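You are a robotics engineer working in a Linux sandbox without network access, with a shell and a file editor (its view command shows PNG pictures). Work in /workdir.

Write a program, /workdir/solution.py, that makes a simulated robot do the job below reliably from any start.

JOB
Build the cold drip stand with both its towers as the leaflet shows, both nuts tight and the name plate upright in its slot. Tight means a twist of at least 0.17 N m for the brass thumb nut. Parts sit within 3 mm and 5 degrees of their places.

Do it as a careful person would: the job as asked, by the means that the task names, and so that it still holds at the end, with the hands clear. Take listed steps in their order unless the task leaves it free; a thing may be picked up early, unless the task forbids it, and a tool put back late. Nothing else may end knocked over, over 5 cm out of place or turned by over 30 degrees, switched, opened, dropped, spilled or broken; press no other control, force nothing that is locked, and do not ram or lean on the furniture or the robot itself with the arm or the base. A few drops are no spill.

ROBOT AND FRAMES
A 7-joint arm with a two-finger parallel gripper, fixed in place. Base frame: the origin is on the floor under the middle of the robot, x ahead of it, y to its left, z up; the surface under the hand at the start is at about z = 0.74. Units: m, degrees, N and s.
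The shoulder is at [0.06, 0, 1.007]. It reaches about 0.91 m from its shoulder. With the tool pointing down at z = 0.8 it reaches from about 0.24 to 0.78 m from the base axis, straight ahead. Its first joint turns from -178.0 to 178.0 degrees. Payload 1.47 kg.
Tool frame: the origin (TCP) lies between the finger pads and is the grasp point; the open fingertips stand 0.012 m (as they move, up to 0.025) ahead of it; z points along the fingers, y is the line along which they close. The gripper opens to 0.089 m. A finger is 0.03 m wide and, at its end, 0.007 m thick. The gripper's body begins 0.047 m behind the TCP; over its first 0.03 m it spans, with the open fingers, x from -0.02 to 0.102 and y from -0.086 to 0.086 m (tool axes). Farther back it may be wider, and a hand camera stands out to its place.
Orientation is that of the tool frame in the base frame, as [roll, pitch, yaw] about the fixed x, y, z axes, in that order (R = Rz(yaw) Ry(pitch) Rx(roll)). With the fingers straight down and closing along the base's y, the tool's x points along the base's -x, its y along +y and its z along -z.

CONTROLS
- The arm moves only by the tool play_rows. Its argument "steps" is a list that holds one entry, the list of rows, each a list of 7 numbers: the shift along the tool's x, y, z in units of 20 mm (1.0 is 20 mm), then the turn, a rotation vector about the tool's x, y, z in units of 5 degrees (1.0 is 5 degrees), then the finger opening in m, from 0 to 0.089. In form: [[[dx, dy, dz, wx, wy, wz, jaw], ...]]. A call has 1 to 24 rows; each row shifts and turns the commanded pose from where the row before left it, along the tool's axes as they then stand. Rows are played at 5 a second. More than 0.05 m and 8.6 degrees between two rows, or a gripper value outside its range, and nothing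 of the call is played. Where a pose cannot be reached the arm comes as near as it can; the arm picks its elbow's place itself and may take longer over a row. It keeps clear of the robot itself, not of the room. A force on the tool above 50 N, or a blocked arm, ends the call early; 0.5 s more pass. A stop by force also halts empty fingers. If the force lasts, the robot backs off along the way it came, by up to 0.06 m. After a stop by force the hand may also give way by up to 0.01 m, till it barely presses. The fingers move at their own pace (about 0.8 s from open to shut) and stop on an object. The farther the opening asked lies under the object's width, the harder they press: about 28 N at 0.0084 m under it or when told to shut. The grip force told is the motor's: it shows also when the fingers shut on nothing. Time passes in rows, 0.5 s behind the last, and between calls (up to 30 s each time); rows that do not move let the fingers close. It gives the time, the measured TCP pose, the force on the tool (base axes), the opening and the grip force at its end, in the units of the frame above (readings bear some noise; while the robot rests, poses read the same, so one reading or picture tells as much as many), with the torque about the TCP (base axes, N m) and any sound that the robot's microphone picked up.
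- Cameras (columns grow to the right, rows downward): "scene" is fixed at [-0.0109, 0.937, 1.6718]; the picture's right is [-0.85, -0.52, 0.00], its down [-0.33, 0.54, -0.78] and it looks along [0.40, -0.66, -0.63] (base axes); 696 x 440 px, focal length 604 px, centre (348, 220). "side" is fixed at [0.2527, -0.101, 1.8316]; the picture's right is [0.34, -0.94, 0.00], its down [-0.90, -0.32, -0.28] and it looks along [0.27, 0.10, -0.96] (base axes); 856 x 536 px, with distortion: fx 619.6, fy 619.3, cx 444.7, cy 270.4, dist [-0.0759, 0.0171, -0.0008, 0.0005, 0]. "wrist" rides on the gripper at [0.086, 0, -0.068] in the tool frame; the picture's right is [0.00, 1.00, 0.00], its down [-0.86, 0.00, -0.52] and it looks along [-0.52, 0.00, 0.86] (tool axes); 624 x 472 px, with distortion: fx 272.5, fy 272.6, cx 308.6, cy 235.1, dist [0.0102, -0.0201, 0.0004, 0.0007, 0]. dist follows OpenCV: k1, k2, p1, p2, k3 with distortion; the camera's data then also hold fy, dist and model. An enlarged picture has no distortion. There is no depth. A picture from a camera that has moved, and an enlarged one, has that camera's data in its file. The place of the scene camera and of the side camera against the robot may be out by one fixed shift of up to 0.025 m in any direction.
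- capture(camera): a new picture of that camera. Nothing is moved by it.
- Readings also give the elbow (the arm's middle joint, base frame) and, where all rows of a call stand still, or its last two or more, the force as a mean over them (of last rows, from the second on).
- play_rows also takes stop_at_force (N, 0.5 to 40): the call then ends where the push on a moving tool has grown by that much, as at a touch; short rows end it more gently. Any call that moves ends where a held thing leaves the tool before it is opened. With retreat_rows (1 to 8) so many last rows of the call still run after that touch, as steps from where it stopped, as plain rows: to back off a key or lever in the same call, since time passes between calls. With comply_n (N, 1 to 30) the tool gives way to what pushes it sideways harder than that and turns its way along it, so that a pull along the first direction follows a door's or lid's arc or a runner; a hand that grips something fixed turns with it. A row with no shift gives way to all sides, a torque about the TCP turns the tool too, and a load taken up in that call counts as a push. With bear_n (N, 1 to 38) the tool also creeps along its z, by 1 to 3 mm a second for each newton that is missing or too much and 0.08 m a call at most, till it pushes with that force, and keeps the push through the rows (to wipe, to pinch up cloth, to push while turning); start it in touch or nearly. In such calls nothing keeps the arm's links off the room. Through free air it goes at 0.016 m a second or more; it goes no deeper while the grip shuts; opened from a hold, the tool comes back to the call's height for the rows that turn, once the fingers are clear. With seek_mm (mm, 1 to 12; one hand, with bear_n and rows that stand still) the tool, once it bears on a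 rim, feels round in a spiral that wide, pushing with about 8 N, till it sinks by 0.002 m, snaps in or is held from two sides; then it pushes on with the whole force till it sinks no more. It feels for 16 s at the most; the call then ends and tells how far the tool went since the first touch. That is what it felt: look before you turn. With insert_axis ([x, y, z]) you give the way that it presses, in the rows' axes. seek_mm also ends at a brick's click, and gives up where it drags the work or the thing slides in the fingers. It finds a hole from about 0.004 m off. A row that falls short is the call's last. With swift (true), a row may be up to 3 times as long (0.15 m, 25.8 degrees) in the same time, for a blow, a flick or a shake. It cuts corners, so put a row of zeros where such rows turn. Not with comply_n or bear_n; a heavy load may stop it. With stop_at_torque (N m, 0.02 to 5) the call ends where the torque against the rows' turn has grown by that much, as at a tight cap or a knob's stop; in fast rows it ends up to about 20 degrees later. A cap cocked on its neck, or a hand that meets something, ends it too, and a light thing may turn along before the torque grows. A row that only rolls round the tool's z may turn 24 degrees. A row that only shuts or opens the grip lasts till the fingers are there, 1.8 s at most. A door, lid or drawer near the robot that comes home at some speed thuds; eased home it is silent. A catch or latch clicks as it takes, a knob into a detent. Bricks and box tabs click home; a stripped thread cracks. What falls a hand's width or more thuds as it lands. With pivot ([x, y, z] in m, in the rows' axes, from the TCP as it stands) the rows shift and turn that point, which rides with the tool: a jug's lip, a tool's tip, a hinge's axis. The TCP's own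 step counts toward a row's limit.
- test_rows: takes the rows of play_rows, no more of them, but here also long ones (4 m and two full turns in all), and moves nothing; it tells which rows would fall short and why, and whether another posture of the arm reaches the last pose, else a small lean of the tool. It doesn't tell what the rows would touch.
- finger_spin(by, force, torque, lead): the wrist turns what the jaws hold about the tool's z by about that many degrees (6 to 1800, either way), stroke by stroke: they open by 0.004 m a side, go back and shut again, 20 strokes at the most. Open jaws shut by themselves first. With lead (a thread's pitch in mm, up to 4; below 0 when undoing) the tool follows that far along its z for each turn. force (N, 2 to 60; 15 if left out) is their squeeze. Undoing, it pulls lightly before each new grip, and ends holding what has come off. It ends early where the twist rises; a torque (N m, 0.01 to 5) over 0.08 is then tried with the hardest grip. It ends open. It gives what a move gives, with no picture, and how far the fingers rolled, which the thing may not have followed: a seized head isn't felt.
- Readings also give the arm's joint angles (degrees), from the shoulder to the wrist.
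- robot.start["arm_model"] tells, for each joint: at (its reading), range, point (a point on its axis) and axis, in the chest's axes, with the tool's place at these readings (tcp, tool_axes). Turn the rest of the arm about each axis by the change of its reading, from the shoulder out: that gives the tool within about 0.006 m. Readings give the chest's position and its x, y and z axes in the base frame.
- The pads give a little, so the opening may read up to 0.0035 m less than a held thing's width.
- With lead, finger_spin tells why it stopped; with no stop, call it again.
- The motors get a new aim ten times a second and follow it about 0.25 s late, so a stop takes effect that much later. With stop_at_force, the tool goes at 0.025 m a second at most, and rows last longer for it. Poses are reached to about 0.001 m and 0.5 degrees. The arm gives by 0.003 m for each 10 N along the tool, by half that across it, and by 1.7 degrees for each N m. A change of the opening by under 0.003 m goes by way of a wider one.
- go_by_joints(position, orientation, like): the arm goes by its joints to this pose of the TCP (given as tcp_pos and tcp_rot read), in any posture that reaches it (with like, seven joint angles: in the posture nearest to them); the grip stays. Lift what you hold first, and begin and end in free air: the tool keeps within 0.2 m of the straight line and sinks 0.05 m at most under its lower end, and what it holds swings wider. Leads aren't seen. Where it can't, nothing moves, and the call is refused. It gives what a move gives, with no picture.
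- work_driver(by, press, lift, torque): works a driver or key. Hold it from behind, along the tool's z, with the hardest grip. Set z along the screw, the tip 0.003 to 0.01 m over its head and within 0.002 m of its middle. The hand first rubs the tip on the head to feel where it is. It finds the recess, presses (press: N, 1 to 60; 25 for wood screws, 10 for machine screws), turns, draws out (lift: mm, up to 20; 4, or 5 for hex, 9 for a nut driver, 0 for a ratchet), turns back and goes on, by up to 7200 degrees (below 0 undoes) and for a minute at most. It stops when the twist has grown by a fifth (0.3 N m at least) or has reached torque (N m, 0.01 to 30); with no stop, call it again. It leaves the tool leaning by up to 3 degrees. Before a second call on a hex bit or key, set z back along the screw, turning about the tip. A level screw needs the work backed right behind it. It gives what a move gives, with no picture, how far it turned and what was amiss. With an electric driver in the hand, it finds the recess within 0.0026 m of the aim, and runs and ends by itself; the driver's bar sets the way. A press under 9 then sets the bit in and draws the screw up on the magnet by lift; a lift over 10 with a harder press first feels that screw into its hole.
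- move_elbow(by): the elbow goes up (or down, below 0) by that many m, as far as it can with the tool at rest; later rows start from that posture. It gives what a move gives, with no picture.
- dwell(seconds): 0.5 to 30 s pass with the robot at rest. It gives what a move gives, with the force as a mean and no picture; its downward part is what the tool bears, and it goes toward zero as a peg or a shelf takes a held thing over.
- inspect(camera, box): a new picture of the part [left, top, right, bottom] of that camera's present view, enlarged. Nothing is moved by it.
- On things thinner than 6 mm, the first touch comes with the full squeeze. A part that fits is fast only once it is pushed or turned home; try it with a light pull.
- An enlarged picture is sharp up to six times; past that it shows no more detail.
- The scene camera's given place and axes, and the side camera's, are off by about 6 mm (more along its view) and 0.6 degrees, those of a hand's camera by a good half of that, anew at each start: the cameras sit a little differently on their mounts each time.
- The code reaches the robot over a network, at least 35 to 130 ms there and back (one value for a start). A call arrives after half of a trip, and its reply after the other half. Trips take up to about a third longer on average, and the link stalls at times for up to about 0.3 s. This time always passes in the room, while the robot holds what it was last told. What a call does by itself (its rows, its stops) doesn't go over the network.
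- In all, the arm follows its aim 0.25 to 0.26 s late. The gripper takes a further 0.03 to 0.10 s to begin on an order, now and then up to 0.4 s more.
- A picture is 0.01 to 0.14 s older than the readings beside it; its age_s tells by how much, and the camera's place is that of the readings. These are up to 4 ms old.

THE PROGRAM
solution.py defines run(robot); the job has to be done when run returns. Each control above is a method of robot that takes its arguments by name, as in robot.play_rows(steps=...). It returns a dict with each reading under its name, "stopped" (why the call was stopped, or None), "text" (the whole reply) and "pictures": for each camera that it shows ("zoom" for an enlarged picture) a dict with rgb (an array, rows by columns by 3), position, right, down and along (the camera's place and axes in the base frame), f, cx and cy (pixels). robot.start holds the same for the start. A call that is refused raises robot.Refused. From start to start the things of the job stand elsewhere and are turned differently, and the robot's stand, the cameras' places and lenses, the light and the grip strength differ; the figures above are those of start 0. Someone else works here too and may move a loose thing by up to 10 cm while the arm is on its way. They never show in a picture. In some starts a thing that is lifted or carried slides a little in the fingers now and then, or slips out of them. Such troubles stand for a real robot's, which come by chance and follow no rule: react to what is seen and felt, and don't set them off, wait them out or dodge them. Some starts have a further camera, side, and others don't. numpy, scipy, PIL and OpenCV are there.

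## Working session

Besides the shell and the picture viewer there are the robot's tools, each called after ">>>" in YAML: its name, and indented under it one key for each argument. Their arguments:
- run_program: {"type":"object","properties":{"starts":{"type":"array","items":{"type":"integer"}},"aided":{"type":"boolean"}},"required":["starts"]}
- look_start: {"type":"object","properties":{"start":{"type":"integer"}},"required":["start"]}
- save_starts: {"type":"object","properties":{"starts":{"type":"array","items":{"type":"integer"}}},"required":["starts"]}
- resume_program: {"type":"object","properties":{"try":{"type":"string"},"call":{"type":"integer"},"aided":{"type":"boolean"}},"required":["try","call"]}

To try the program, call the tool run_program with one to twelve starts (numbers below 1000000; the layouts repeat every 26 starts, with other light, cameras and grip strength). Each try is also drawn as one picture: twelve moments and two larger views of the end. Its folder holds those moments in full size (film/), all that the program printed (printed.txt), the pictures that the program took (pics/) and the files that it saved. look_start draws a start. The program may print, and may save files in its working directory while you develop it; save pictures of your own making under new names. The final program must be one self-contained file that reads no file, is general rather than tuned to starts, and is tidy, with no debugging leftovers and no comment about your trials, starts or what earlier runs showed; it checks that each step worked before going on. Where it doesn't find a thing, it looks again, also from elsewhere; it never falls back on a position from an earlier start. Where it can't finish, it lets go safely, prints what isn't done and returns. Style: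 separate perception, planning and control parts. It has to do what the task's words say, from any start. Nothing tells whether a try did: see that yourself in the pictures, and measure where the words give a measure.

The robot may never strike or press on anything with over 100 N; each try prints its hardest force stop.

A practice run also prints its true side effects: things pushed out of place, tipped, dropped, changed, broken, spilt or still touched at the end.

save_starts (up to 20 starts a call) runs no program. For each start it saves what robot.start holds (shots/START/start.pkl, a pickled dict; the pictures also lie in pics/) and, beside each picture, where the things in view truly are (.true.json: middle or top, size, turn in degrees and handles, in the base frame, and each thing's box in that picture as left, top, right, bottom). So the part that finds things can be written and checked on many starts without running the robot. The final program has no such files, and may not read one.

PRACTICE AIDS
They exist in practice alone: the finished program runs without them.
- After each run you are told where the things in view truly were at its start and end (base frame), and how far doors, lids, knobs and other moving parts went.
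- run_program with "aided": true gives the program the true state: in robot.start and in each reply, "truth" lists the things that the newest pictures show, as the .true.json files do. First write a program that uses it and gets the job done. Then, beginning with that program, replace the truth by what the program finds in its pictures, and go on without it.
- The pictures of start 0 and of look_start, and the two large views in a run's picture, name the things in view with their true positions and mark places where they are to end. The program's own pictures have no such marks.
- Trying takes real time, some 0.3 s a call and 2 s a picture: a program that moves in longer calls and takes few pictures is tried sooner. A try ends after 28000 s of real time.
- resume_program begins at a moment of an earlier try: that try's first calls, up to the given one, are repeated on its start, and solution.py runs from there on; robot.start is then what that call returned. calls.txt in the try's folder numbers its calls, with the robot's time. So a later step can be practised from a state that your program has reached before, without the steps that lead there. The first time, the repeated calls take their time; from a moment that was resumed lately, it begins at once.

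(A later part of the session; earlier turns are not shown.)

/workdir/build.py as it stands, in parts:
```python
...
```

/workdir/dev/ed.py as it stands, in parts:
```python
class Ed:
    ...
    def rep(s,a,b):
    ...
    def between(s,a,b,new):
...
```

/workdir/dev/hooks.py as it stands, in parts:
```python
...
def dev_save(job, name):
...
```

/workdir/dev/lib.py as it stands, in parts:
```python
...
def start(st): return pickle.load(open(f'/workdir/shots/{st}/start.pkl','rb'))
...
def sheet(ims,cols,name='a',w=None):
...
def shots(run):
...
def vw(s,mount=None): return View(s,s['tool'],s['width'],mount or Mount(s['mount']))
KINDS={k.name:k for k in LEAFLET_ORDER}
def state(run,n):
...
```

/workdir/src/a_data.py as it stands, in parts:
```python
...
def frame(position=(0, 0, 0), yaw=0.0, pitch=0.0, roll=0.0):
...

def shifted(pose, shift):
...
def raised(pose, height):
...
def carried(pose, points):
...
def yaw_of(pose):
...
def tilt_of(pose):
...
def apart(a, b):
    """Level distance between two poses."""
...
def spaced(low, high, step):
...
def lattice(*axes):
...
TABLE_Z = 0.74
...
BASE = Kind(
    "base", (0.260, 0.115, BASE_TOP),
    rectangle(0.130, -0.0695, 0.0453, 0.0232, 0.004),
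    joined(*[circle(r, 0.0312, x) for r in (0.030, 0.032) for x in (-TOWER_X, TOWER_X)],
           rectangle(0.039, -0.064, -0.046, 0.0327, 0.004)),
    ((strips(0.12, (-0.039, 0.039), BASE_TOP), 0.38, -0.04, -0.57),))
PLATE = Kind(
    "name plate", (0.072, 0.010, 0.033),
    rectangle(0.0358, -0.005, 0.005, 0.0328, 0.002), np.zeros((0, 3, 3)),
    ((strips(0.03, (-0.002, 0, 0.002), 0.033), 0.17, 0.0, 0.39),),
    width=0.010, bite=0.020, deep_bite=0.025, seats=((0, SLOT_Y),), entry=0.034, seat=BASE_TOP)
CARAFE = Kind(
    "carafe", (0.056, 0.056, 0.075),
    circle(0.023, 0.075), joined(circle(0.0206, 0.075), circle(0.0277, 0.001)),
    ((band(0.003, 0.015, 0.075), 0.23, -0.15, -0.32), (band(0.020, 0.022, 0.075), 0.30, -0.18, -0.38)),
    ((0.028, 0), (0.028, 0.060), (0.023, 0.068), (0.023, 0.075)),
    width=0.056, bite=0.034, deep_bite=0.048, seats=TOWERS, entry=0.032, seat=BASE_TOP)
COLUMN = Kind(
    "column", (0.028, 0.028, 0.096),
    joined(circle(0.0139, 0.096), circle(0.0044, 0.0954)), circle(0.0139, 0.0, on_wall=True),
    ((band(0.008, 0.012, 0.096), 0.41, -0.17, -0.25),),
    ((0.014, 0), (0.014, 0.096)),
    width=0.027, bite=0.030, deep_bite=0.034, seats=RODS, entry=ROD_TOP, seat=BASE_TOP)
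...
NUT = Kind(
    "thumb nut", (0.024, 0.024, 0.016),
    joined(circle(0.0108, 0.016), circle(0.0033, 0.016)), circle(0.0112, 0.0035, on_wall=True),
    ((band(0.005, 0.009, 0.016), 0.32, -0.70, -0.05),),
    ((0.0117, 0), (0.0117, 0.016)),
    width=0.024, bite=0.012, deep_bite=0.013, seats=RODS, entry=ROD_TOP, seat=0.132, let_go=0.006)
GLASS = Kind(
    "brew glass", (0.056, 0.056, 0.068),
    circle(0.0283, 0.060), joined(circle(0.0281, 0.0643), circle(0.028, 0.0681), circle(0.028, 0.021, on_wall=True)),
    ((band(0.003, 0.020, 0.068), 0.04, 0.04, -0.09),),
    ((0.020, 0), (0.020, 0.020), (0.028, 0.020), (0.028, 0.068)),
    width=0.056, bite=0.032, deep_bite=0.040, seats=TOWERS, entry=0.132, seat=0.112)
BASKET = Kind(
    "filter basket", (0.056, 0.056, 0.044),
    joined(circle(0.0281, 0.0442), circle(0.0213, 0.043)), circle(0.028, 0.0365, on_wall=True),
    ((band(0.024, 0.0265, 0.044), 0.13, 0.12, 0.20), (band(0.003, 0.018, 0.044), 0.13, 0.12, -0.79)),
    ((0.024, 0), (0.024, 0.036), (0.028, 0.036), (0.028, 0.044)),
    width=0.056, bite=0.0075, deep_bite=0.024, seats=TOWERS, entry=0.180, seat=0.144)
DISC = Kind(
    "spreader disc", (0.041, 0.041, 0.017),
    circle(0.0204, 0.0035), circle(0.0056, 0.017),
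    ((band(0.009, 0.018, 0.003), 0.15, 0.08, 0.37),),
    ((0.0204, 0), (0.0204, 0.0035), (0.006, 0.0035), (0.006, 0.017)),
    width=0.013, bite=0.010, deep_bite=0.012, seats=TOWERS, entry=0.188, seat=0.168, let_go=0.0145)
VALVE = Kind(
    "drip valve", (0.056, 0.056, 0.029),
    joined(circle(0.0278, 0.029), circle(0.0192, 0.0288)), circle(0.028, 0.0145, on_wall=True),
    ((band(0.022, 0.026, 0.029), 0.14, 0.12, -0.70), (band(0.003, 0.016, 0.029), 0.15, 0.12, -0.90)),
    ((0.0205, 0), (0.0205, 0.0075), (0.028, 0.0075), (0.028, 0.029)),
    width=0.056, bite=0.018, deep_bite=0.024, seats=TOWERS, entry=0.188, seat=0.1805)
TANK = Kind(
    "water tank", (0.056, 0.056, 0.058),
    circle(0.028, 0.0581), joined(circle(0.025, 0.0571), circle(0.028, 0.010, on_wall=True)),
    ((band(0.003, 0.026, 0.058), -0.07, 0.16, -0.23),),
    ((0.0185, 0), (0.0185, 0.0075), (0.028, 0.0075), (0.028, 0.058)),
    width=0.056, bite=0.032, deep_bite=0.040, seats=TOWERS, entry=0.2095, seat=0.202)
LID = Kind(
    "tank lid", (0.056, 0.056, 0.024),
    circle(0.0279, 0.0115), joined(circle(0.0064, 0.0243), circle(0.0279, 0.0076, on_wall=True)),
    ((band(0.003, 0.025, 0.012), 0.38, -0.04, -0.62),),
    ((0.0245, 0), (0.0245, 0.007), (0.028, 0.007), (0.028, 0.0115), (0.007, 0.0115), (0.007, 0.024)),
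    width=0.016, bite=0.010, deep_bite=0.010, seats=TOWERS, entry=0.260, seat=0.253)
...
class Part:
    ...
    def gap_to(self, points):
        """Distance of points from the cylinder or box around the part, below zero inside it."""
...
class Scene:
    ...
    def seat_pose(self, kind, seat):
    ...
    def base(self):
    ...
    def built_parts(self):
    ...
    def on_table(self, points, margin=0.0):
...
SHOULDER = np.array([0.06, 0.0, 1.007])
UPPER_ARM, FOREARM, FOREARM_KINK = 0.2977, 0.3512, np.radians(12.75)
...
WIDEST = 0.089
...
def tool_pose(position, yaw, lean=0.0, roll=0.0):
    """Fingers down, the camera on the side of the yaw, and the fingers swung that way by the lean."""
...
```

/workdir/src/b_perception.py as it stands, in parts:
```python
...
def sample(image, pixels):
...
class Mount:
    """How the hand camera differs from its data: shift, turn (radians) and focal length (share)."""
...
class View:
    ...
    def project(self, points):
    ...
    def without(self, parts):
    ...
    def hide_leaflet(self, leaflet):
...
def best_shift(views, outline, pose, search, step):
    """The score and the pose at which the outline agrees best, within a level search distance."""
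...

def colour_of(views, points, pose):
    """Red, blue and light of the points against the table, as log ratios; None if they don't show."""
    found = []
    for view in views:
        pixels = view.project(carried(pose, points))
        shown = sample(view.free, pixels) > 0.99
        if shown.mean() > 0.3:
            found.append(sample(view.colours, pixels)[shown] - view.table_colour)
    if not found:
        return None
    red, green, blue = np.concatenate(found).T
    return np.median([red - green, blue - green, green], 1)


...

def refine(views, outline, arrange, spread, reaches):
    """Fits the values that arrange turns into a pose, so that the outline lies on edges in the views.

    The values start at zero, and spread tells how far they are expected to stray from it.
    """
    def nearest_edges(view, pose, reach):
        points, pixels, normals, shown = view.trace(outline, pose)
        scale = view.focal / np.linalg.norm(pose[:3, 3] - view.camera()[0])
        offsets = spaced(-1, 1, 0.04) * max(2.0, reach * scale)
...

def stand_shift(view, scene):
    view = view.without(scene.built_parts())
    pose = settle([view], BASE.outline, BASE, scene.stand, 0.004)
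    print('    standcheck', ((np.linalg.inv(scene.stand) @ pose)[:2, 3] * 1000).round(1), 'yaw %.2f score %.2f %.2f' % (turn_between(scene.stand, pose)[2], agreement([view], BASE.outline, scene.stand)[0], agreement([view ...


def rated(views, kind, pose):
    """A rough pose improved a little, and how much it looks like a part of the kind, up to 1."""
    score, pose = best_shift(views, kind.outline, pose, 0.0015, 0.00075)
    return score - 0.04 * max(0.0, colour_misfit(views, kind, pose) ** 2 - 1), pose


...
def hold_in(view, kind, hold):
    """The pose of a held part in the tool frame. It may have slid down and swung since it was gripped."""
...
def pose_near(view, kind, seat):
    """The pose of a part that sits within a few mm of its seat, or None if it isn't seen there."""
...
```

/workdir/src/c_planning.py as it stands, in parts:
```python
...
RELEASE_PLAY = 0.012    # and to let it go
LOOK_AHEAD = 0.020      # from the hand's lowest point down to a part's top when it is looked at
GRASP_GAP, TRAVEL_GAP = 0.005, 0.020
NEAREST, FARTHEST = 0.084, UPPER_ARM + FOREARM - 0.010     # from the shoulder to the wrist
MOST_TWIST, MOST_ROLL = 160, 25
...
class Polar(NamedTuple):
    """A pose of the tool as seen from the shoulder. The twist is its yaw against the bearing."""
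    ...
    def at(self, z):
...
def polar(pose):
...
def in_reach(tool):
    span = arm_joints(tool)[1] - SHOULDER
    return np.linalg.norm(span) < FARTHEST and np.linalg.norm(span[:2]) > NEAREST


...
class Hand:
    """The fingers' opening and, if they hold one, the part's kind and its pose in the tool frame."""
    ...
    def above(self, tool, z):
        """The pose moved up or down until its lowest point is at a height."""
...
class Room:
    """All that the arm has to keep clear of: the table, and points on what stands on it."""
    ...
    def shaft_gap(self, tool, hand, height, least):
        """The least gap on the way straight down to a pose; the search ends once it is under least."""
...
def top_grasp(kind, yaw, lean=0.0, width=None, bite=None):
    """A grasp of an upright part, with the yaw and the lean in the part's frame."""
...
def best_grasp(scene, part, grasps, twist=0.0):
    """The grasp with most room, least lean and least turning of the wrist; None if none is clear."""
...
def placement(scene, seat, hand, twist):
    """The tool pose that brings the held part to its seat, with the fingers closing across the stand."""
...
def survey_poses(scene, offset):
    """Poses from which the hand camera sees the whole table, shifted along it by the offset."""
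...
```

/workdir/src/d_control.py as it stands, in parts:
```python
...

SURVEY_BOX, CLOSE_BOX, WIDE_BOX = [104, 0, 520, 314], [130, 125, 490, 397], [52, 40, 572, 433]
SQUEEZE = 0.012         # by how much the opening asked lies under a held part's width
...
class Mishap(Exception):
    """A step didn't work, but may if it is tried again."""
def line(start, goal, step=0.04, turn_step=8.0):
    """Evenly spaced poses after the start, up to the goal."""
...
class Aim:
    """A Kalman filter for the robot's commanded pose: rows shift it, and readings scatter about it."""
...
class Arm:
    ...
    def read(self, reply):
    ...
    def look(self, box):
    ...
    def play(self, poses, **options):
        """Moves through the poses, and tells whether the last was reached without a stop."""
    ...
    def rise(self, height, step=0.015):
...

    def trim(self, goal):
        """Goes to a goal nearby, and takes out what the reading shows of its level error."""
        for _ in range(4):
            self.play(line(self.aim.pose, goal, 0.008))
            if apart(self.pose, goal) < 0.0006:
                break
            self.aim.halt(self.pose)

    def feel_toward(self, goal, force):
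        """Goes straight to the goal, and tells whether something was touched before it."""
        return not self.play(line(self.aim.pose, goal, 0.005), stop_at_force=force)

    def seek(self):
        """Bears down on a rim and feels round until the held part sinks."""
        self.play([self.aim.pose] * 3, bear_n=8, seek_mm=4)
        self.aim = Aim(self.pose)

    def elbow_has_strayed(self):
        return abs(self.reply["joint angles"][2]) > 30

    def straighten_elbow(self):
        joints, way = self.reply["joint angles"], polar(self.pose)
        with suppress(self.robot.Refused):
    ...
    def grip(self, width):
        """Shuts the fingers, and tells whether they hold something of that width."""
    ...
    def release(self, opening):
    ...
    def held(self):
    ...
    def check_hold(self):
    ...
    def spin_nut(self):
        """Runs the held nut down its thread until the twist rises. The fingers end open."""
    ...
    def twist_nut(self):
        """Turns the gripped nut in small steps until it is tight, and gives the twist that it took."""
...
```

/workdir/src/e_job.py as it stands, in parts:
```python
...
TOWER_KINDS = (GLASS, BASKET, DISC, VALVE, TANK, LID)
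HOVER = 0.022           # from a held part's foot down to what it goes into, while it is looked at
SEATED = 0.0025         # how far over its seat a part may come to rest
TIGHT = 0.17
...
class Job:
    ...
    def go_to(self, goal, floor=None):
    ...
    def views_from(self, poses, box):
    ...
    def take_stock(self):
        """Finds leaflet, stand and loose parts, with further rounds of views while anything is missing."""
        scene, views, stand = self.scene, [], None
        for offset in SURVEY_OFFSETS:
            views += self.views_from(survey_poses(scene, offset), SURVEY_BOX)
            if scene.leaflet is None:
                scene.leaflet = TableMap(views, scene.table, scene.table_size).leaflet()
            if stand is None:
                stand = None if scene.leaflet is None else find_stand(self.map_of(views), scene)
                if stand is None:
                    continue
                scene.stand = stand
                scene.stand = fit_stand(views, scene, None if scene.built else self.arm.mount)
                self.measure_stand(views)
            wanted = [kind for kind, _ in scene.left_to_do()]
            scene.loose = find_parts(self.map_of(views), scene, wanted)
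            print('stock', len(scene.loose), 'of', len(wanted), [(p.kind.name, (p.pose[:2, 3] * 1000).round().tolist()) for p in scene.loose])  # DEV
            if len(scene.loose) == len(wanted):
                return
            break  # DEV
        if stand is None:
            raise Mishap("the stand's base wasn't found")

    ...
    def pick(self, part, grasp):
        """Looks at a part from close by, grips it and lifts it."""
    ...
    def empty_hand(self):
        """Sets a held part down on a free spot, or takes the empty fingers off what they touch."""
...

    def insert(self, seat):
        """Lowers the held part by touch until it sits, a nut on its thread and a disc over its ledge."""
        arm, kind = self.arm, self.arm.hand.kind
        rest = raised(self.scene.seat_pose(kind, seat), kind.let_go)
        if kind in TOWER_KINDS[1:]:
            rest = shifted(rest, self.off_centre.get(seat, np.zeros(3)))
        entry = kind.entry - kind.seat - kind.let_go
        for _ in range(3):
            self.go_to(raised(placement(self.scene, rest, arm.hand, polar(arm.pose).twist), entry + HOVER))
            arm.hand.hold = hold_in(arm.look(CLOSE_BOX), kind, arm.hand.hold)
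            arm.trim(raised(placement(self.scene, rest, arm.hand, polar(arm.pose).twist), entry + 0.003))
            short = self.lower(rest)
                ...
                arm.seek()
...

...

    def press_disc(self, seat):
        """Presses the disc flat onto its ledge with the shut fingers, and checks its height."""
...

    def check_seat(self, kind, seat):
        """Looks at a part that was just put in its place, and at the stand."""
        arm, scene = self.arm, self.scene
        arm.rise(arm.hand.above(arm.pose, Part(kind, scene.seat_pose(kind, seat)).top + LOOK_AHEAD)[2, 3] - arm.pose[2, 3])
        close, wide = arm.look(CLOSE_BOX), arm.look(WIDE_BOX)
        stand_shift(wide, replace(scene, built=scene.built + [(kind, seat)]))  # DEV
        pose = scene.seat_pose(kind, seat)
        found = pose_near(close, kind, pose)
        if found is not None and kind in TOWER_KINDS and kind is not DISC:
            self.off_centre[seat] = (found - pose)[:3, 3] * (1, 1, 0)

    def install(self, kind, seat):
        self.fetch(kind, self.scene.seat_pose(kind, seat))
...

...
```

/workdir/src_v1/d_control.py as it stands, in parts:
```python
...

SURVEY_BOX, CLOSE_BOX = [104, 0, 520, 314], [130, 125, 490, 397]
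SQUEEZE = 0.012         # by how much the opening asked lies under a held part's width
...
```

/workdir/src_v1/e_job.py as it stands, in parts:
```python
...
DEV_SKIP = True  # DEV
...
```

```bash
cd /workdir && cat > /tmp/e1.py <<'EOF'
exec(open('/workdir/dev/ed.py').read())
e=Ed('d_control.py')
e.rep("SURVEY_BOX, CLOSE_BOX, WIDE_BOX = [104, 0, 520, 314], [130, 125, 490, 397], [52, 40, 572, 433]","SURVEY_BOX, CLOSE_BOX = [104, 0, 520, 314], [130, 125, 490, 397]")
e.between("    def trim(self, goal):","    def seek(self):",'''    def feel_toward(self, goal, force):
        """Goes straight from the measured pose to the goal, and tells whether something was touched before it."""
        self.aim = Aim(self.pose)
        return not self.play(line(self.pose, goal, 0.006), stop_at_force=force, comply_n=20)

    def line_up(self, goal):
        """Comes down toward a goal in short steps, until the reading shows no level error."""
        self.play(line(self.aim.pose, raised(goal, 0.009), 0.008))
        for height in spaced(0.0075, 0, 0.0015):
            self.feel_toward(raised(goal, height), 5)
            if apart(self.pose, goal) < 0.0004:
                break

''')
e.rep("        for _ in range(4):\n            self.read(self.robot.finger_spin","        for _ in range(5):\n            self.read(self.robot.finger_spin")
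e=Ed('c_planning.py')
e.rep("NEAREST, FARTHEST = 0.084, UPPER_ARM + FOREARM - 0.010     # from the shoulder to the wrist","NEAREST, FARTHEST = 0.15, UPPER_ARM + FOREARM - 0.010     # from the shoulder to the wrist\nNEAREST_LEVEL = 0.084")
e.rep("return np.linalg.norm(span) < FARTHEST and np.linalg.norm(span[:2]) > NEAREST","return NEAREST < np.linalg.norm(span) < FARTHEST and np.linalg.norm(span[:2]) > NEAREST_LEVEL")
e=Ed('b_perception.py')
e.between("def stand_shift(view, scene):","def rated(","")
e.between("def colour_of(views, points, pose):","def refine(",'''def colours_at(views, points, pose):
    """Red, blue and light of the points that show, as log ratios against the table's colour."""
    found = [np.zeros((0, 3))]
    for view in views:
        pixels = view.project(carried(pose, points))
        shown = sample(view.free, pixels) > 0.99
        if shown.mean() > 0.3:
            found.append(sample(view.colours, pixels)[shown] - view.table_colour)
    red, green, blue = np.concatenate(found).T
    return np.stack([red - green, blue - green, green], 1)


def colour_misfit(views, kind, pose):
    """How far the colours at a pose, glare aside, are from those of the kind; about 1 is usual for it."""
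    misfits = []
    for points, red, blue, light in kind.colours:
        seen = colours_at(views, points, pose)
        glare = seen[:, 2] > light + 0.45
        seen = seen[~glare] if 4 * glare.sum() < 3 * len(seen) else seen
        hue_spread = 0.03 + 0.2 * np.hypot(red, blue)
        misfits.append(np.linalg.norm((np.median(seen, 0) - (red, blue, light)) / (hue_spread, hue_spread, 0.3))
                       if len(seen) else 9.0)
    return np.mean(misfits)


''')
e=Ed('e_job.py')
e.between("    def insert(self, seat):","    def press_disc(",'''    def rest_pose(self, kind, seat):
        """Where a part is lowered to: in line with the part under it, but drawn a little toward the axis."""
        offset = self.off_centre.get(seat, np.zeros(3))
        pull = 0.0 if kind is DISC else min(1.0, 0.0004 / (np.linalg.norm(offset) + 1e-9))
        return shifted(raised(self.scene.seat_pose(kind, seat), kind.let_go), offset * (1 - pull))

    def insert(self, seat):
        """Lowers the held part by touch until it sits, a nut on its thread and a disc over its ledge."""
        arm, scene, kind = self.arm, self.scene, self.arm.hand.kind
        rest, entry = self.rest_pose(kind, seat), kind.entry - kind.seat - kind.let_go
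        for _ in range(4):
            self.go_to(raised(placement(scene, rest, arm.hand, polar(arm.pose).twist), entry + HOVER))
            view = arm.look(CLOSE_BOX)
            if len(scene.built) < 2 and not shows_base(view.without([arm.held()]), scene):
                raise Mishap("the stand's base isn't where it was")
            arm.hand.hold = hold_in(view, kind, arm.hand.hold)
            arm.line_up(raised(placement(scene, rest, arm.hand, polar(arm.pose).twist), entry + 0.003))
            short = self.lower(rest)
            if SEATED < short < entry + SEATED and kind is not DISC:
                arm.seek()
                short = self.lower(rest)
            if -0.0035 < short < SEATED:
                return
            arm.rise(entry + HOVER - short, 0.003)
        raise Mishap(f"the {kind.name} doesn't go into its place")

    def lower(self, rest):
        """Lowers the held part as long as it gives way, and tells how far it stays over the rest pose."""
        arm, kind = self.arm, self.arm.hand.kind
        beyond, force = {DISC: (0.0, 3), COLUMN: (0.005, 10)}.get(kind, (0.005, 5))
        short = arm.held().pose[2, 3] - rest[2, 3]
        while True:
            arm.feel_toward(raised(arm.pose, -short - beyond), force)
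            arm.check_hold()
            before, short = short, arm.held().pose[2, 3] - rest[2, 3]
            print('    short %.1f' % (short * 1000), ((arm.held().pose - rest)[:2, 3] * 1000).round(1))  # DEV
            if short < SEATED or before - short < 0.007:
                return short

    def tighten(self, seat):
        """Spins the held nut down, then grips it anew and twists it until the wrist feels that it is tight."""
        arm, nut = self.arm, Part(NUT, self.scene.seat_pose(NUT, seat))
        if DEV_SKIP: return arm.release(NUT.width + RELEASE_PLAY)  # DEV
        tool = top_grasp(NUT, polar(nut.pose).bearing + 30 - yaw_of(nut.pose)).tool(nut)
        taken = 0.0
        for _ in range(4):
            if taken < TIGHT / 2:
                arm.spin_nut()
            arm.play(line(arm.aim.pose, raised(tool, 0.003), 0.01))
            arm.feel_toward(tool, 6)
            taken = arm.twist_nut() if arm.grip(NUT.width) else 0.0
            arm.release(NUT.width + RELEASE_PLAY)
            if taken > TIGHT + 0.01:
                return
        raise Mishap("the thumb nut doesn't get tight")

''')
e.between("    def check_seat(self, kind, seat):","    def install(",'''    def check_seat(self, kind, seat):
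        """Looks at a part that was just put in its place, and notes how it sits."""
        arm, part = self.arm, Part(kind, self.scene.seat_pose(kind, seat))
        arm.rise(arm.hand.above(arm.pose, part.top + LOOK_AHEAD)[2, 3] - arm.pose[2, 3])
        found = pose_near(arm.look(CLOSE_BOX), kind, part.pose)
        if found is None or tilt_of(found) > 5:
            raise Mishap(f"the {kind.name} doesn't sit in its place")
        if kind in TOWER_KINDS and kind is not DISC:
            self.off_centre[seat] = (found - part.pose)[:3, 3] * (1, 1, 0)

''')
e.rep("            break  # DEV\n","")
e=Ed('b_perception.py')
e.rep("def rated(views, kind, pose):",'''def shows_base(view, scene):
    print('    base %.2f' % best_shift([view.without(scene.built_parts())], BASE.outline, scene.stand, 0.0015, 0.0005)[0])  # DEV
    return best_shift([view.without(scene.built_parts())], BASE.outline, scene.stand, 0.0015, 0.0005)[0] > 0.4


def rated(views, kind, pose):''')
EOF
python3 /tmp/e1.py && cat > dev/p15.py <<'EOF'
exec(open('/workdir/dev/lib.py').read())
run='017_start15'; S=shots(run); sc=state(run,0); m=Mount(S[12]['mount']); V=[vw(s,m) for s in S[:8]]
for v in V: v.hide_leaflet(sc.leaflet)
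P=frame((.025,.549,.74)); print(rated(V,CARAFE,P)[0],colour_misfit(V,CARAFE,P))
for run in ['017_start%d'%i for i in (5,8,9,10,11,12,14)]:
    S=shots(run); H=[s for s in S if s['tag']=='insert'][:2]
    for n,s in enumerate(H):
        sc=state(run,n); v=vw(s); print(run,n,end=''); shows_base(v.without([Part(KINDS[s['kind']],s['tool']@s['hold'])]),sc)
EOF
python3 dev/p15.py
```

```text
0.8244711268841576 2.3788779147593178
017_start5 0    base 0.94
017_start5 1    base 0.72
017_start8 0    base 0.93
017_start8 1    base 0.83
017_start9 0    base 0.93
017_start9 1    base 0.89
017_start10 0    base 0.92
017_start10 1    base 0.87
017_start11 0    base 0.92
017_start11 1    base 0.82
017_start12 0    base 0.93
017_start12 1    base 0.94
017_start14 0    base 0.93
017_start14 1    base 0.84
```

```bash
cd /workdir && cat > dev/x7.py <<'EOF'

SETS = {0: [(CARAFE, -28, 62), (VALVE, -28, 62), (PLATE, 0, 55), (DISC, -40, 75), (NUT, -28, 62)],
        1: [(GLASS, -28, 62), (BASKET, -28, 62), (COLUMN, -28, 62), (LID, -40, 75), (TANK, -28, 62)],
        2: [(TANK, -28, 62), (VALVE, -45, 85), (BASKET, -45, 85), (PLATE, 0, 55), (GLASS, -28, 62)]}
def lay(job, kind, pick_lean, lean):
    scene, arm = job.scene, job.arm
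    for part in sorted([p for p in scene.loose if p.kind is kind], key=lambda p: abs(polar(p.pose).distance - .45)):
        if kind is PLATE: gs = [top_grasp(kind, y, pick_lean, kind.size[0], kind.deep_bite) for y in (90, 270)]
        else: gs = [top_grasp(kind, y, pick_lean, None, kind.deep_bite) for y in range(0, 360, 15)]
        g = best_grasp(scene, part, gs)
        if g: break
    else:
        print('no grasp', kind.name); return None
    others = scene.without(part); room = Room(others); hand = Hand(g.opening, kind, g.hold)
    half = np.array(scene.table_size) / 2
    spots = carried(scene.table, lattice(spaced(-half[0], half[0], 0.02), spaced(-half[1], half[1], 0.02), [0]))
    d = np.linalg.norm(spots[:, :2] - SHOULDER[:2], axis=1)
    spots = spots[scene.on_table(spots, .10) & (d > .36) & (d < .62)]
    space = np.min([o.gap_to(spots) for o in others.loose + [scene.base()]], 0)
    for spot in spots[np.argsort(-space)]:
        for twist in (90, -90):
            tool = tool_pose(spot, polar(frame(spot)).bearing + twist, lean)
            tool = hand.above(shifted(tool, spot - Part(kind, tool @ hand.hold).middle), TABLE_Z + (0.002 if lean < 70 else 0.012))
            if room.shaft_gap(raised(tool, .008), hand, .09, .008) >= .008:
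                job.pick(part, g); job.go_to(raised(tool, .03)); arm.feel_toward(tool, 4); arm.look(CLOSE_BOX)
                held = arm.held(); arm.release(WIDEST); scene.loose.append(held); arm.rise(.08)
                print('LAID', kind.name, held.middle * 1000, 'tilt %.0f' % tilt_of(held.pose), np.array(polar(tool)))
                return held
    print('no spot', kind.name)
def run(robot):
    job = Job(robot); job.take_stock(); dev_save(job, 'up')
    which = {10: 0, 11: 1, 9: 2}
    key = int(abs(robot.start['tcp_pos'][0] + robot.start['tcp_pos'][1] * 3) * 1e4) % 3
    key = DEV_KEYS.get(tuple(np.round(job.scene.stand[:2, 3], 1)), key)
    print('set', key)
    laid = []
    for item in SETS[key]:
        try: laid.append(lay(job, *item))
        except Mishap as m: print('MISHAP', m); job.empty_hand()
    dev_save(job, 'laid'); print('SURVEY')
    job.views_from(survey_poses(job.scene, 0), SURVEY_BOX)
    for part in filter(None, laid):
        print('CLOSE', part.kind.name)
        way = polar(frame(part.middle))
        job.views_from([Polar(way.distance, way.bearing, t).at(TABLE_Z + .20) for t in (-90, 0, 90)], SURVEY_BOX)
    dev_save(job, 'end')
    print('\n' * 1000)
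DEV_KEYS = {}
EOF
python3 - <<'EOF'
exec(open('/workdir/dev/lib.py').read())
for s in (5,8,9,10,11,12,14,15):
    sc=state('017_start%d'%s,0); print(s,sc.stand[:2,3].round(3),tuple(np.round(sc.stand[:2,3],1)))
EOF
```

```text
5 [0.53 0.34] (np.float64(0.5), np.float64(0.3))
8 [0.42 0.38] (np.float64(0.4), np.float64(0.4))
9 [ 0.49 -0.32] (np.float64(0.5), np.float64(-0.3))
10 [0.47 0.12] (np.float64(0.5), np.float64(0.1))
11 [0.52 0.07] (np.float64(0.5), np.float64(0.1))
12 [0.35 0.45] (np.float64(0.4), np.float64(0.5))
14 [0.47 0.12] (np.float64(0.5), np.float64(0.1))
15 [0.49 0.31] (np.float64(0.5), np.float64(0.3))
```

```bash
cd /workdir && echo "DEV_KEYS = {(0.5, -0.3): 0, (0.5, 0.1): 1, (0.4, 0.4): 2}" >> dev/x7.py && python3 build.py dev extra=dev/x7.py
```

```text
(no output)
```

>>> run_program:
  starts: [9,11,8]
  aided: true

```text
start 9: the program ran to its end; ended at 302 s after 134 calls; force stops 0; side effects: none; picture: runs/020_start9/film.png
truly, at the start (base frame, m): amber carafe middle [0.726, -0.13, 0.777], turned 49.0 degrees; wooden column middle [0.762, -0.26, 0.788], turned 33.0 degrees; clear brew glass middle [0.574, 0.08, 0.774], turned 65.0 degrees; steel filter basket middle [0.66, 0.123, 0.762], turned 151.0 degrees; white spreader disc middle [0.581, -0.386, 0.748], turned -115.0 degrees; black drip valve middle [0.855, 0.024, 0.754], turned 165.0 degrees; blue water tank middle [0.868, -0.244, 0.769], turned -162.0 degrees; wooden tank lid middle [0.629, -0.154, 0.752], turned 49.0 degrees; amber carafe middle [0.291, -0.687, 0.777], turned 137.0 degrees; wooden column middle [0.285, -0.329, 0.788], turned -35.0 degrees; clear brew glass middle [0.217, -0.477, 0.774], turned 169.0 degrees; steel filter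 basket middle [0.644, -0.315, 0.762], turned -59.0 degrees; white spreader disc middle [0.39, -0.575, 0.748], turned 110.0 degrees; black drip valve middle [0.164, -0.362, 0.754], turned 0.0 degrees; blue water tank middle [0.342, -0.487, 0.769], turned 144.0 degrees; wooden tank lid middle [0.487, -0.456, 0.752], turned 37.0 degrees
truly, at the end (base frame, m): amber carafe middle [-0.046, -0.594, 0.768], turned -100.0 degrees; wooden column middle [0.762, -0.26, 0.788], turned 33.0 degrees; clear brew glass middle [0.574, 0.08, 0.774], turned 65.0 degrees; steel filter basket middle [0.66, 0.123, 0.762], turned 151.0 degrees; white spreader disc middle [0.581, -0.386, 0.748], turned -115.0 degrees; black drip valve middle [0.855, 0.024, 0.754], turned 165.0 degrees; blue water tank middle [0.868, -0.244, 0.769], turned -162.0 degrees; wooden tank lid middle [0.629, -0.154, 0.752], turned 49.0 degrees; amber carafe middle [0.291, -0.687, 0.777], turned 137.0 degrees; wooden column middle [0.285, -0.329, 0.788], turned -35.0 degrees; clear brew glass middle [0.217, -0.477, 0.774], turned 169.0 degrees; steel filter basket middle [0.644, -0.315, 0.762], turned -59.0 degrees; white spreader disc middle [0.39, -0.575, 0.748], turned 110.0 degrees; black drip valve middle [0.066, -0.479, 0.767], turned 91.0 degrees; blue water tank middle [0.342, -0.487, 0.769], turned 144.0 degrees; wooden tank lid middle [0.487, -0.456, 0.752], turned 37.0 degrees
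 -0.2  1.1] F [0.0, 0.4, -0.7] w 89.1/0 J3 -11 J7 89  
   shot 30
   travel      t269 n13 [  66.3 -479.8  940.9] err [0.3 1.  0.9] F [0.2, 0.0, 0.5] w 89.1/0 J3 -11 J7 -1  
   shot 31
   travel      t272 n13 [  66.  -481.   939.9] err [ 0.  -0.2 -0.1] F [-1.0, -0.1, -0.2] w 89.1/0 J3 -10 J7 -91  
   shot 32
CLOSE name plate
   set_jaw     t273 n1 [  66.1 -480.9  939.9] err [ 0.1 -0.1 -0.1] F [0.4, -0.5, 1.0] w 89.1/0 J3 -10 J7 -91  
   travel      t279 n24 [ 165.4 -603.8  939.9] err [ 1.4  0.5 -0.1] F [0.0, 0.1, 0.1] w 89.1/0 J3 -24 J7 83  
   travel      t279 n1 [ 165.6 -603.4  939.5] err [ 1.6  0.9 -0.5] F [0.8, 0.4, -0.2] w 89.1/0 J3 -24 J7 82  
   shot 33
   travel      t283 n13 [ 163.5 -604.2  940.4] err [-0.5  0.1  0.4] F [-0.7, 0.4, -0.5] w 89.1/0 J3 -8 J7 -3  
   shot 34
   travel      t286 n13 [ 164.6 -604.1  939.7] err [ 0.6  0.2 -0.3] F [-0.1, -0.7, -0.2] w 89.1/0 J3 4 J7 -88  
   shot 35
CLOSE thumb nut
   set_jaw     t287 n1 [ 164.6 -604.2  940.1] err [0.5 0.1 0.1] F [0.4, -0.6, -1.1] w 89.1/0 J3 4 J7 -88  
   travel      t293 n24 [ 618.2 -261.   941.2] err [-1.7  1.9  1.2] F [0.2, 0.9, -0.2] w 89.1/0 J3 8 J7 33  
   travel      t296 n13 [677.2  24.8 940.6] err [-3.5 -1.1  0.6] F [0.4, 0.6, -1.0] w 89.1/0 J3 6 J7 92  
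   shot 36
   travel      t299 n13 [680.6  25.4 939.1] err [-0.1 -0.5 -0.9] F [0.3, 0.2, 0.3] w 89.1/0 J3 22 J7 7  
   shot 37
   travel      t302 n13 [680.9  25.6 939.9] err [ 0.2 -0.3 -0.1] F [-0.1, -0.4, -0.4] w 89.1/0 J3 38 J7 -78  
   shot 38

start 11: the program ran to its end; ended at 360 s after 158 calls; force stops 0; side effects: none; picture: runs/020_start11/film.png
truly, at the start (base frame, m): amber carafe middle [0.641, 0.384, 0.777], turned 10.0 degrees; wooden column middle [0.368, 0.205, 0.788], turned -32.0 degrees; clear brew glass middle [0.608, 0.549, 0.774], turned 12.0 degrees; steel filter basket middle [0.411, 0.394, 0.762], turned 6.0 degrees; white spreader disc middle [0.423, 0.292, 0.748], turned 6.0 degrees; black drip valve middle [0.304, 0.545, 0.754], turned -152.0 degrees; blue water tank middle [0.611, 0.256, 0.769], turned -159.0 degrees; wooden tank lid middle [0.466, 0.501, 0.752], turned -70.0 degrees; amber carafe middle [0.649, -0.351, 0.777], turned 145.0 degrees; wooden column middle [0.652, 0.089, 0.788], turned -164.0 degrees; clear brew glass middle [0.782, -0.217, 0.774], turned -66.0 degrees; steel filter basket middle [0.551, -0.138, 0.762], turned -133.0 degrees; white spreader disc middle [0.262, -0.096, 0.748], turned 54.0 degrees; black drip valve middle [0.393, -0.104, 0.754], turned 120.0 degrees; blue water tank middle [0.464, -0.251, 0.769], turned 79.0 degrees; wooden tank lid middle [0.329, -0.261, 0.752], turned -41.0 degrees
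truly, at the end (base frame, m): amber carafe middle [0.641, 0.384, 0.777], turned 10.0 degrees; wooden column middle [0.363, -0.367, 0.753], turned -51.0 degrees; clear brew glass middle [0.608, 0.549, 0.774], turned 12.0 degrees; steel filter basket middle [0.411, 0.394, 0.762], turned 6.0 degrees; white spreader disc middle [0.423, 0.292, 0.748], turned 6.0 degrees; black drip valve middle [0.304, 0.545, 0.754], turned -152.0 degrees; blue water tank middle [0.611, 0.256, 0.769], turned -159.0 degrees; wooden tank lid middle [0.466, 0.501, 0.752], turned -70.0 degrees; amber carafe middle [0.649, -0.351, 0.777], turned 145.0 degrees; wooden column middle [0.652, 0.089, 0.788], turned -164.0 degrees; clear brew glass middle [0.422, -0.466, 0.768], turned 128.0 degrees; steel filter basket middle [0.598, -0.225, 0.766], turned 155.0 degrees; white spreader disc middle [0.262, -0.096, 0.748], turned 54.0 degrees; black drip valve middle [0.393, -0.104, 0.754], turned 120.0 degrees; blue water tank middle [0.456, -0.264, 0.768], turned -34.0 degrees; wooden tank lid middle [0.385, -0.172, 0.752], turned 134.0 degrees
0.2, -0.5, 0.1] w 88.9/0 J3 -18 J7 76  
   travel      t326 n3 [ 362.2 -367.9  940. ] err [ 0.  -0.8  0. ] F [0.3, 0.3, -0.9] w 88.9/0 J3 -20 J7 89  
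   shot 35
   travel      t329 n13 [ 362.9 -367.2  940.2] err [ 0.7 -0.1  0.2] F [0.4, -0.3, 0.1] w 88.9/0 J3 -18 J7 -1  
   shot 36
   travel      t332 n13 [ 362.6 -367.7  940.1] err [ 0.4 -0.6  0.1] F [0.3, 0.0, 0.0] w 88.9/0 J3 -16 J7 -91  
   shot 37
CLOSE tank lid
   set_jaw     t333 n1 [ 362.5 -367.7  940.1] err [ 0.2 -0.4  0.1] F [0.5, 0.5, -0.6] w 88.9/0 J3 -16 J7 -91  
   travel      t339 n24 [ 361.6 -213.8  939.3] err [-0.1  0.3 -0.7] F [-0.2, -1.0, 0.7] w 88.9/0 J3 3 J7 82  
   travel      t340 n2 [ 360.4 -208.   940.2] err [-0.   0.3  0.2] F [-0.1, 0.2, 0.0] w 88.9/0 J3 4 J7 89  
   shot 38
   travel      t343 n13 [ 360.3 -208.5  939.9] err [-0.1 -0.2 -0.1] F [0.7, 1.0, -0.6] w 88.9/0 J3 -8 J7 3  
   shot 39
   travel      t346 n13 [ 360.6 -208.2  939.9] err [ 0.2  0.1 -0.1] F [0.8, 0.3, 0.8] w 88.9/0 J3 -21 J7 -83  
   shot 40
CLOSE water tank
   set_jaw     t347 n1 [ 360.6 -208.2  939.8] err [ 0.1  0.1 -0.2] F [-0.1, 0.1, 0.1] w 88.9/0 J3 -21 J7 -83  
   travel      t353 n24 [ 460.2 -267.7  939.6] err [-0.4 -0.1 -0.4] F [-0.5, -0.4, -0.4] w 88.9/0 J3 -13 J7 89  
   shot 41
   travel      t356 n13 [ 460.7 -266.7  939.7] err [ 0.1  0.9 -0.3] F [0.3, -0.1, 0.5] w 88.9/0 J3 -10 J7 -0  
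   shot 42
   travel      t360 n13 [ 460.7 -267.1  939.6] err [ 0.1  0.5 -0.4] F [-0.1, -0.2, 0.0] w 88.9/0 J3 -8 J7 -90  
   shot 43

start 8: the program ran to its end; ended at 230 s after 96 calls; force stops 0; side effects: none; picture: runs/020_start8/film.png
truly, at the start (base frame, m): amber carafe middle [0.12, 0.386, 0.777], turned -95.0 degrees; wooden column middle [0.155, 0.471, 0.788], turned -27.0 degrees; clear brew glass middle [0.121, 0.708, 0.774], turned 31.0 degrees; steel filter basket middle [0.371, 0.568, 0.762], turned -59.0 degrees; white spreader disc middle [0.242, 0.579, 0.748], turned -150.0 degrees; black drip valve middle [0.121, 0.539, 0.754], turned 71.0 degrees; blue water tank middle [0.322, 0.664, 0.769], turned -101.0 degrees; wooden tank lid middle [0.338, 0.783, 0.752], turned 11.0 degrees; amber carafe middle [0.569, 0.405, 0.777], turned 47.0 degrees; wooden column middle [0.751, 0.362, 0.788], turned -164.0 degrees; clear brew glass middle [0.684, 0.193, 0.774], turned -77.0 degrees; steel filter basket middle [0.489, 0.478, 0.762], turned -111.0 degrees; white spreader disc middle [0.746, 0.275, 0.748], turned 80.0 degrees; black drip valve middle [0.539, 0.059, 0.754], turned -25.0 degrees; blue water tank middle [0.62, 0.273, 0.769], turned 53.0 degrees; wooden tank lid middle [0.468, 0.147, 0.752], turned -174.0 degrees
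truly, at the end (base frame, m): amber carafe middle [0.12, 0.386, 0.777], turned -95.0 degrees; wooden column middle [0.155, 0.471, 0.788], turned -27.0 degrees; clear brew glass middle [0.121, 0.708, 0.774], turned 31.0 degrees; steel filter basket middle [0.371, 0.568, 0.762], turned -59.0 degrees; white spreader disc middle [0.242, 0.579, 0.748], turned -150.0 degrees; black drip valve middle [0.121, 0.539, 0.754], turned 71.0 degrees; blue water tank middle [0.322, 0.664, 0.769], turned -101.0 degrees; wooden tank lid middle [0.338, 0.783, 0.752], turned 11.0 degrees; amber carafe middle [0.569, 0.405, 0.777], turned 47.0 degrees; wooden column middle [0.751, 0.362, 0.788], turned -164.0 degrees; clear brew glass middle [-0.04, 0.602, 0.768], turned -80.0 degrees; steel filter basket middle [0.489, 0.478, 0.762], turned -111.0 degrees; white spreader disc middle [0.746, 0.275, 0.748], turned 80.0 degrees; black drip valve middle [0.539, 0.059, 0.754], turned -25.0 degrees; blue water tank middle [0.56, 0.25, 0.769], turned 52.0 degrees; wooden tank lid middle [0.468, 0.147, 0.752], turned -174.0 degrees
ravel      t188 n12 [ 207.   689.4 1073.6] err [ 0.4 -0.9 -0.8] F [-0.1, 0.5, -0.2] w 89.2/0 J3 25 J7 8  
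   shot 23
CLOSE name plate
   set_jaw     t189 n1 [ 207.4  689.2 1073.9] err [ 0.7 -0.9  0. ] F [-0.1, 0.1, -0.3] w 89.2/0 J3 25 J7 8  
   travel      t195 n24 [619.1 327.7 939.5] err [-0.2  1.5 -0.5] F [-0.4, -0.4, -0.3] w 89.2/0 J3 -3 J7 55  
   travel      t200 n21 [651.  -98.8 939.7] err [-0.   0.3 -0.3] F [0.1, -0.3, 0.3] w 89.2/0 J3 -22 J7 83  
   shot 24
   travel      t204 n13 [650.7 -98.3 939.6] err [-0.3  0.8 -0.4] F [-0.3, 0.5, -0.7] w 89.2/0 J3 -8 J7 -2  
   shot 25
   travel      t208 n13 [650.3 -99.5 939. ] err [-0.7 -0.4 -1. ] F [-0.5, -0.3, 0.5] w 89.2/0 J3 6 J7 -88  
   shot 26
CLOSE brew glass
   set_jaw     t209 n1 [650.3 -99.4 938.9] err [-0.6 -0.3 -0.9] F [-0.1, 0.5, -0.3] w 89.2/0 J3 6 J7 -88  
   travel      t214 n24 [478.3 436.9 938.9] err [-1.3  0.8 -0.7] F [0.1, 0.0, 0.0] w 89.2/0 J3 14 J7 6  
   travel      t220 n24 [-41.7 601.1 941.9] err [-1.6 -1.7  1.9] F [-0.5, -0.1, 0.6] w 89.2/0 J3 21 J7 96  
   shot 27
   travel      t223 n13 [-40.  603.1 940.4] err [0.1 0.3 0.4] F [-0.2, 0.7, -0.3] w 89.2/0 J3 36 J7 12  
   shot 28
   travel      t226 n9 [ -22.3  491.8 1139.7] err [-0.5 -1.5 -0.3] F [0.4, 0.0, 0.0] w 89.2/0 J3 39 J7 4  
    straighten [64.5, 7.8, 39.1, 81.0, -5.0, 92.8, 3.8] [96.9, 6.3, 2.9, 80.9, -0.3, 92.8, 0.5] 226.9
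   travel      t230 n13 [-39.  604.8 940.3] err [1.1 2.  0.3] F [-0.6, -0.1, 0.2] w 89.2/0 J3 13 J7 -86  
   shot 29
```

```bash
cd /workdir && grep -E "LAID|no grasp|no spot|MISHAP|sound|thud" runs/020_start*/printed.txt | cut -c1-150; cat > dev/p16.py <<'EOF'
exec(open('/workdir/dev/lib.py').read())
ims=[]
for run in sys.argv[1:]:
    S=shots(run); txt=open(f'/workdir/runs/{run}/printed.txt').read().split('CLOSE')[1:]
    for blk in txt:
        import re
        n=[int(x) for x in re.findall(r'shot (\d+)',blk)]
        print(run,blk.split('\n')[0],n, S[n[0]]['rgb'].shape)
        h,w=S[n[1]]['rgb'].shape[:2]
        ims.append(S[n[1]]['rgb'][int(h*.35):,int(w*.25):int(w*.75)])
sheet(ims,4,w=360)
EOF
python3 dev/p16.py 020_start9 020_start11 020_start8
```

```text
runs/020_start11/printed.txt:LAID brew glass [ 421.99 -466.08  769.28] tilt 90 [  0.59 -54.15  91.95  62.    -0.  ]
runs/020_start11/printed.txt:LAID filter basket [ 598.82 -225.94  770.2 ] tilt 90 [  0.58 -20.47 -92.37  62.    -0.  ]
runs/020_start11/printed.txt:LAID column [ 362.2  -367.1   761.85] tilt 90 [  0.48 -55.76  95.17  62.    -0.  ]
runs/020_start11/printed.txt:LAID tank lid [ 360.44 -208.29  790.94] tilt 115 [  0.37 -39.52  94.82  75.    -0.  ]
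runs/020_start11/printed.txt:LAID water tank [ 460.57 -267.55  770.1 ] tilt 90 [  0.48 -31.94 -91.8   62.    -0.  ]
runs/020_start8/printed.txt:MISHAP the water tank isn't where it was
runs/020_start8/printed.txt:no grasp drip valve
runs/020_start8/printed.txt:no grasp filter basket
runs/020_start8/printed.txt:LAID name plate [651.05 -99.08 757.67] tilt 55 [  0.6  -10.25  90.74  55.    -0.  ]
runs/020_start8/printed.txt:LAID brew glass [-40.08 602.77 770.07] tilt 90 [  0.61 101.33 -91.89  62.    -0.  ]
runs/020_start9/printed.txt:LAID carafe [ -45.53 -593.73  770.45] tilt 90 [   0.6  -101.56   91.49   62.     -0.  ]
runs/020_start9/printed.txt:LAID drip valve [  66.   -480.82  770.88] tilt 90 [  0.48 -91.28  91.98  62.    -0.  ]
runs/020_start9/printed.txt:LAID name plate [ 164.03 -604.31  756.76] tilt 55 [  0.61 -81.05  90.72  55.    -0.  ]
runs/020_start9/printed.txt:no grasp spreader disc
runs/020_start9/printed.txt:LAID thumb nut [680.74  25.88 766.46] tilt 90 [ 0.62  0.19 92.23 62.   -0.  ]
020_start9  carafe [27, 28, 29] (471, 624, 3)
020_start9  drip valve [30, 31, 32] (471, 624, 3)
020_start9  name plate [33, 34, 35] (471, 624, 3)
020_start9  thumb nut [36, 37, 38] (471, 624, 3)
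020_start11  brew glass [29, 30, 31] (471, 624, 3)
020_start11  filter basket [32, 33, 34] (471, 624, 3)
020_start11  column [35, 36, 37] (471, 624, 3)
020_start11  tank lid [38, 39, 40] (471, 624, 3)
020_start11  water tank [41, 42, 43] (471, 624, 3)
020_start8  name plate [24, 25, 26] (471, 624, 3)
020_start8  brew glass [27, 28, 29] (471, 624, 3)
```

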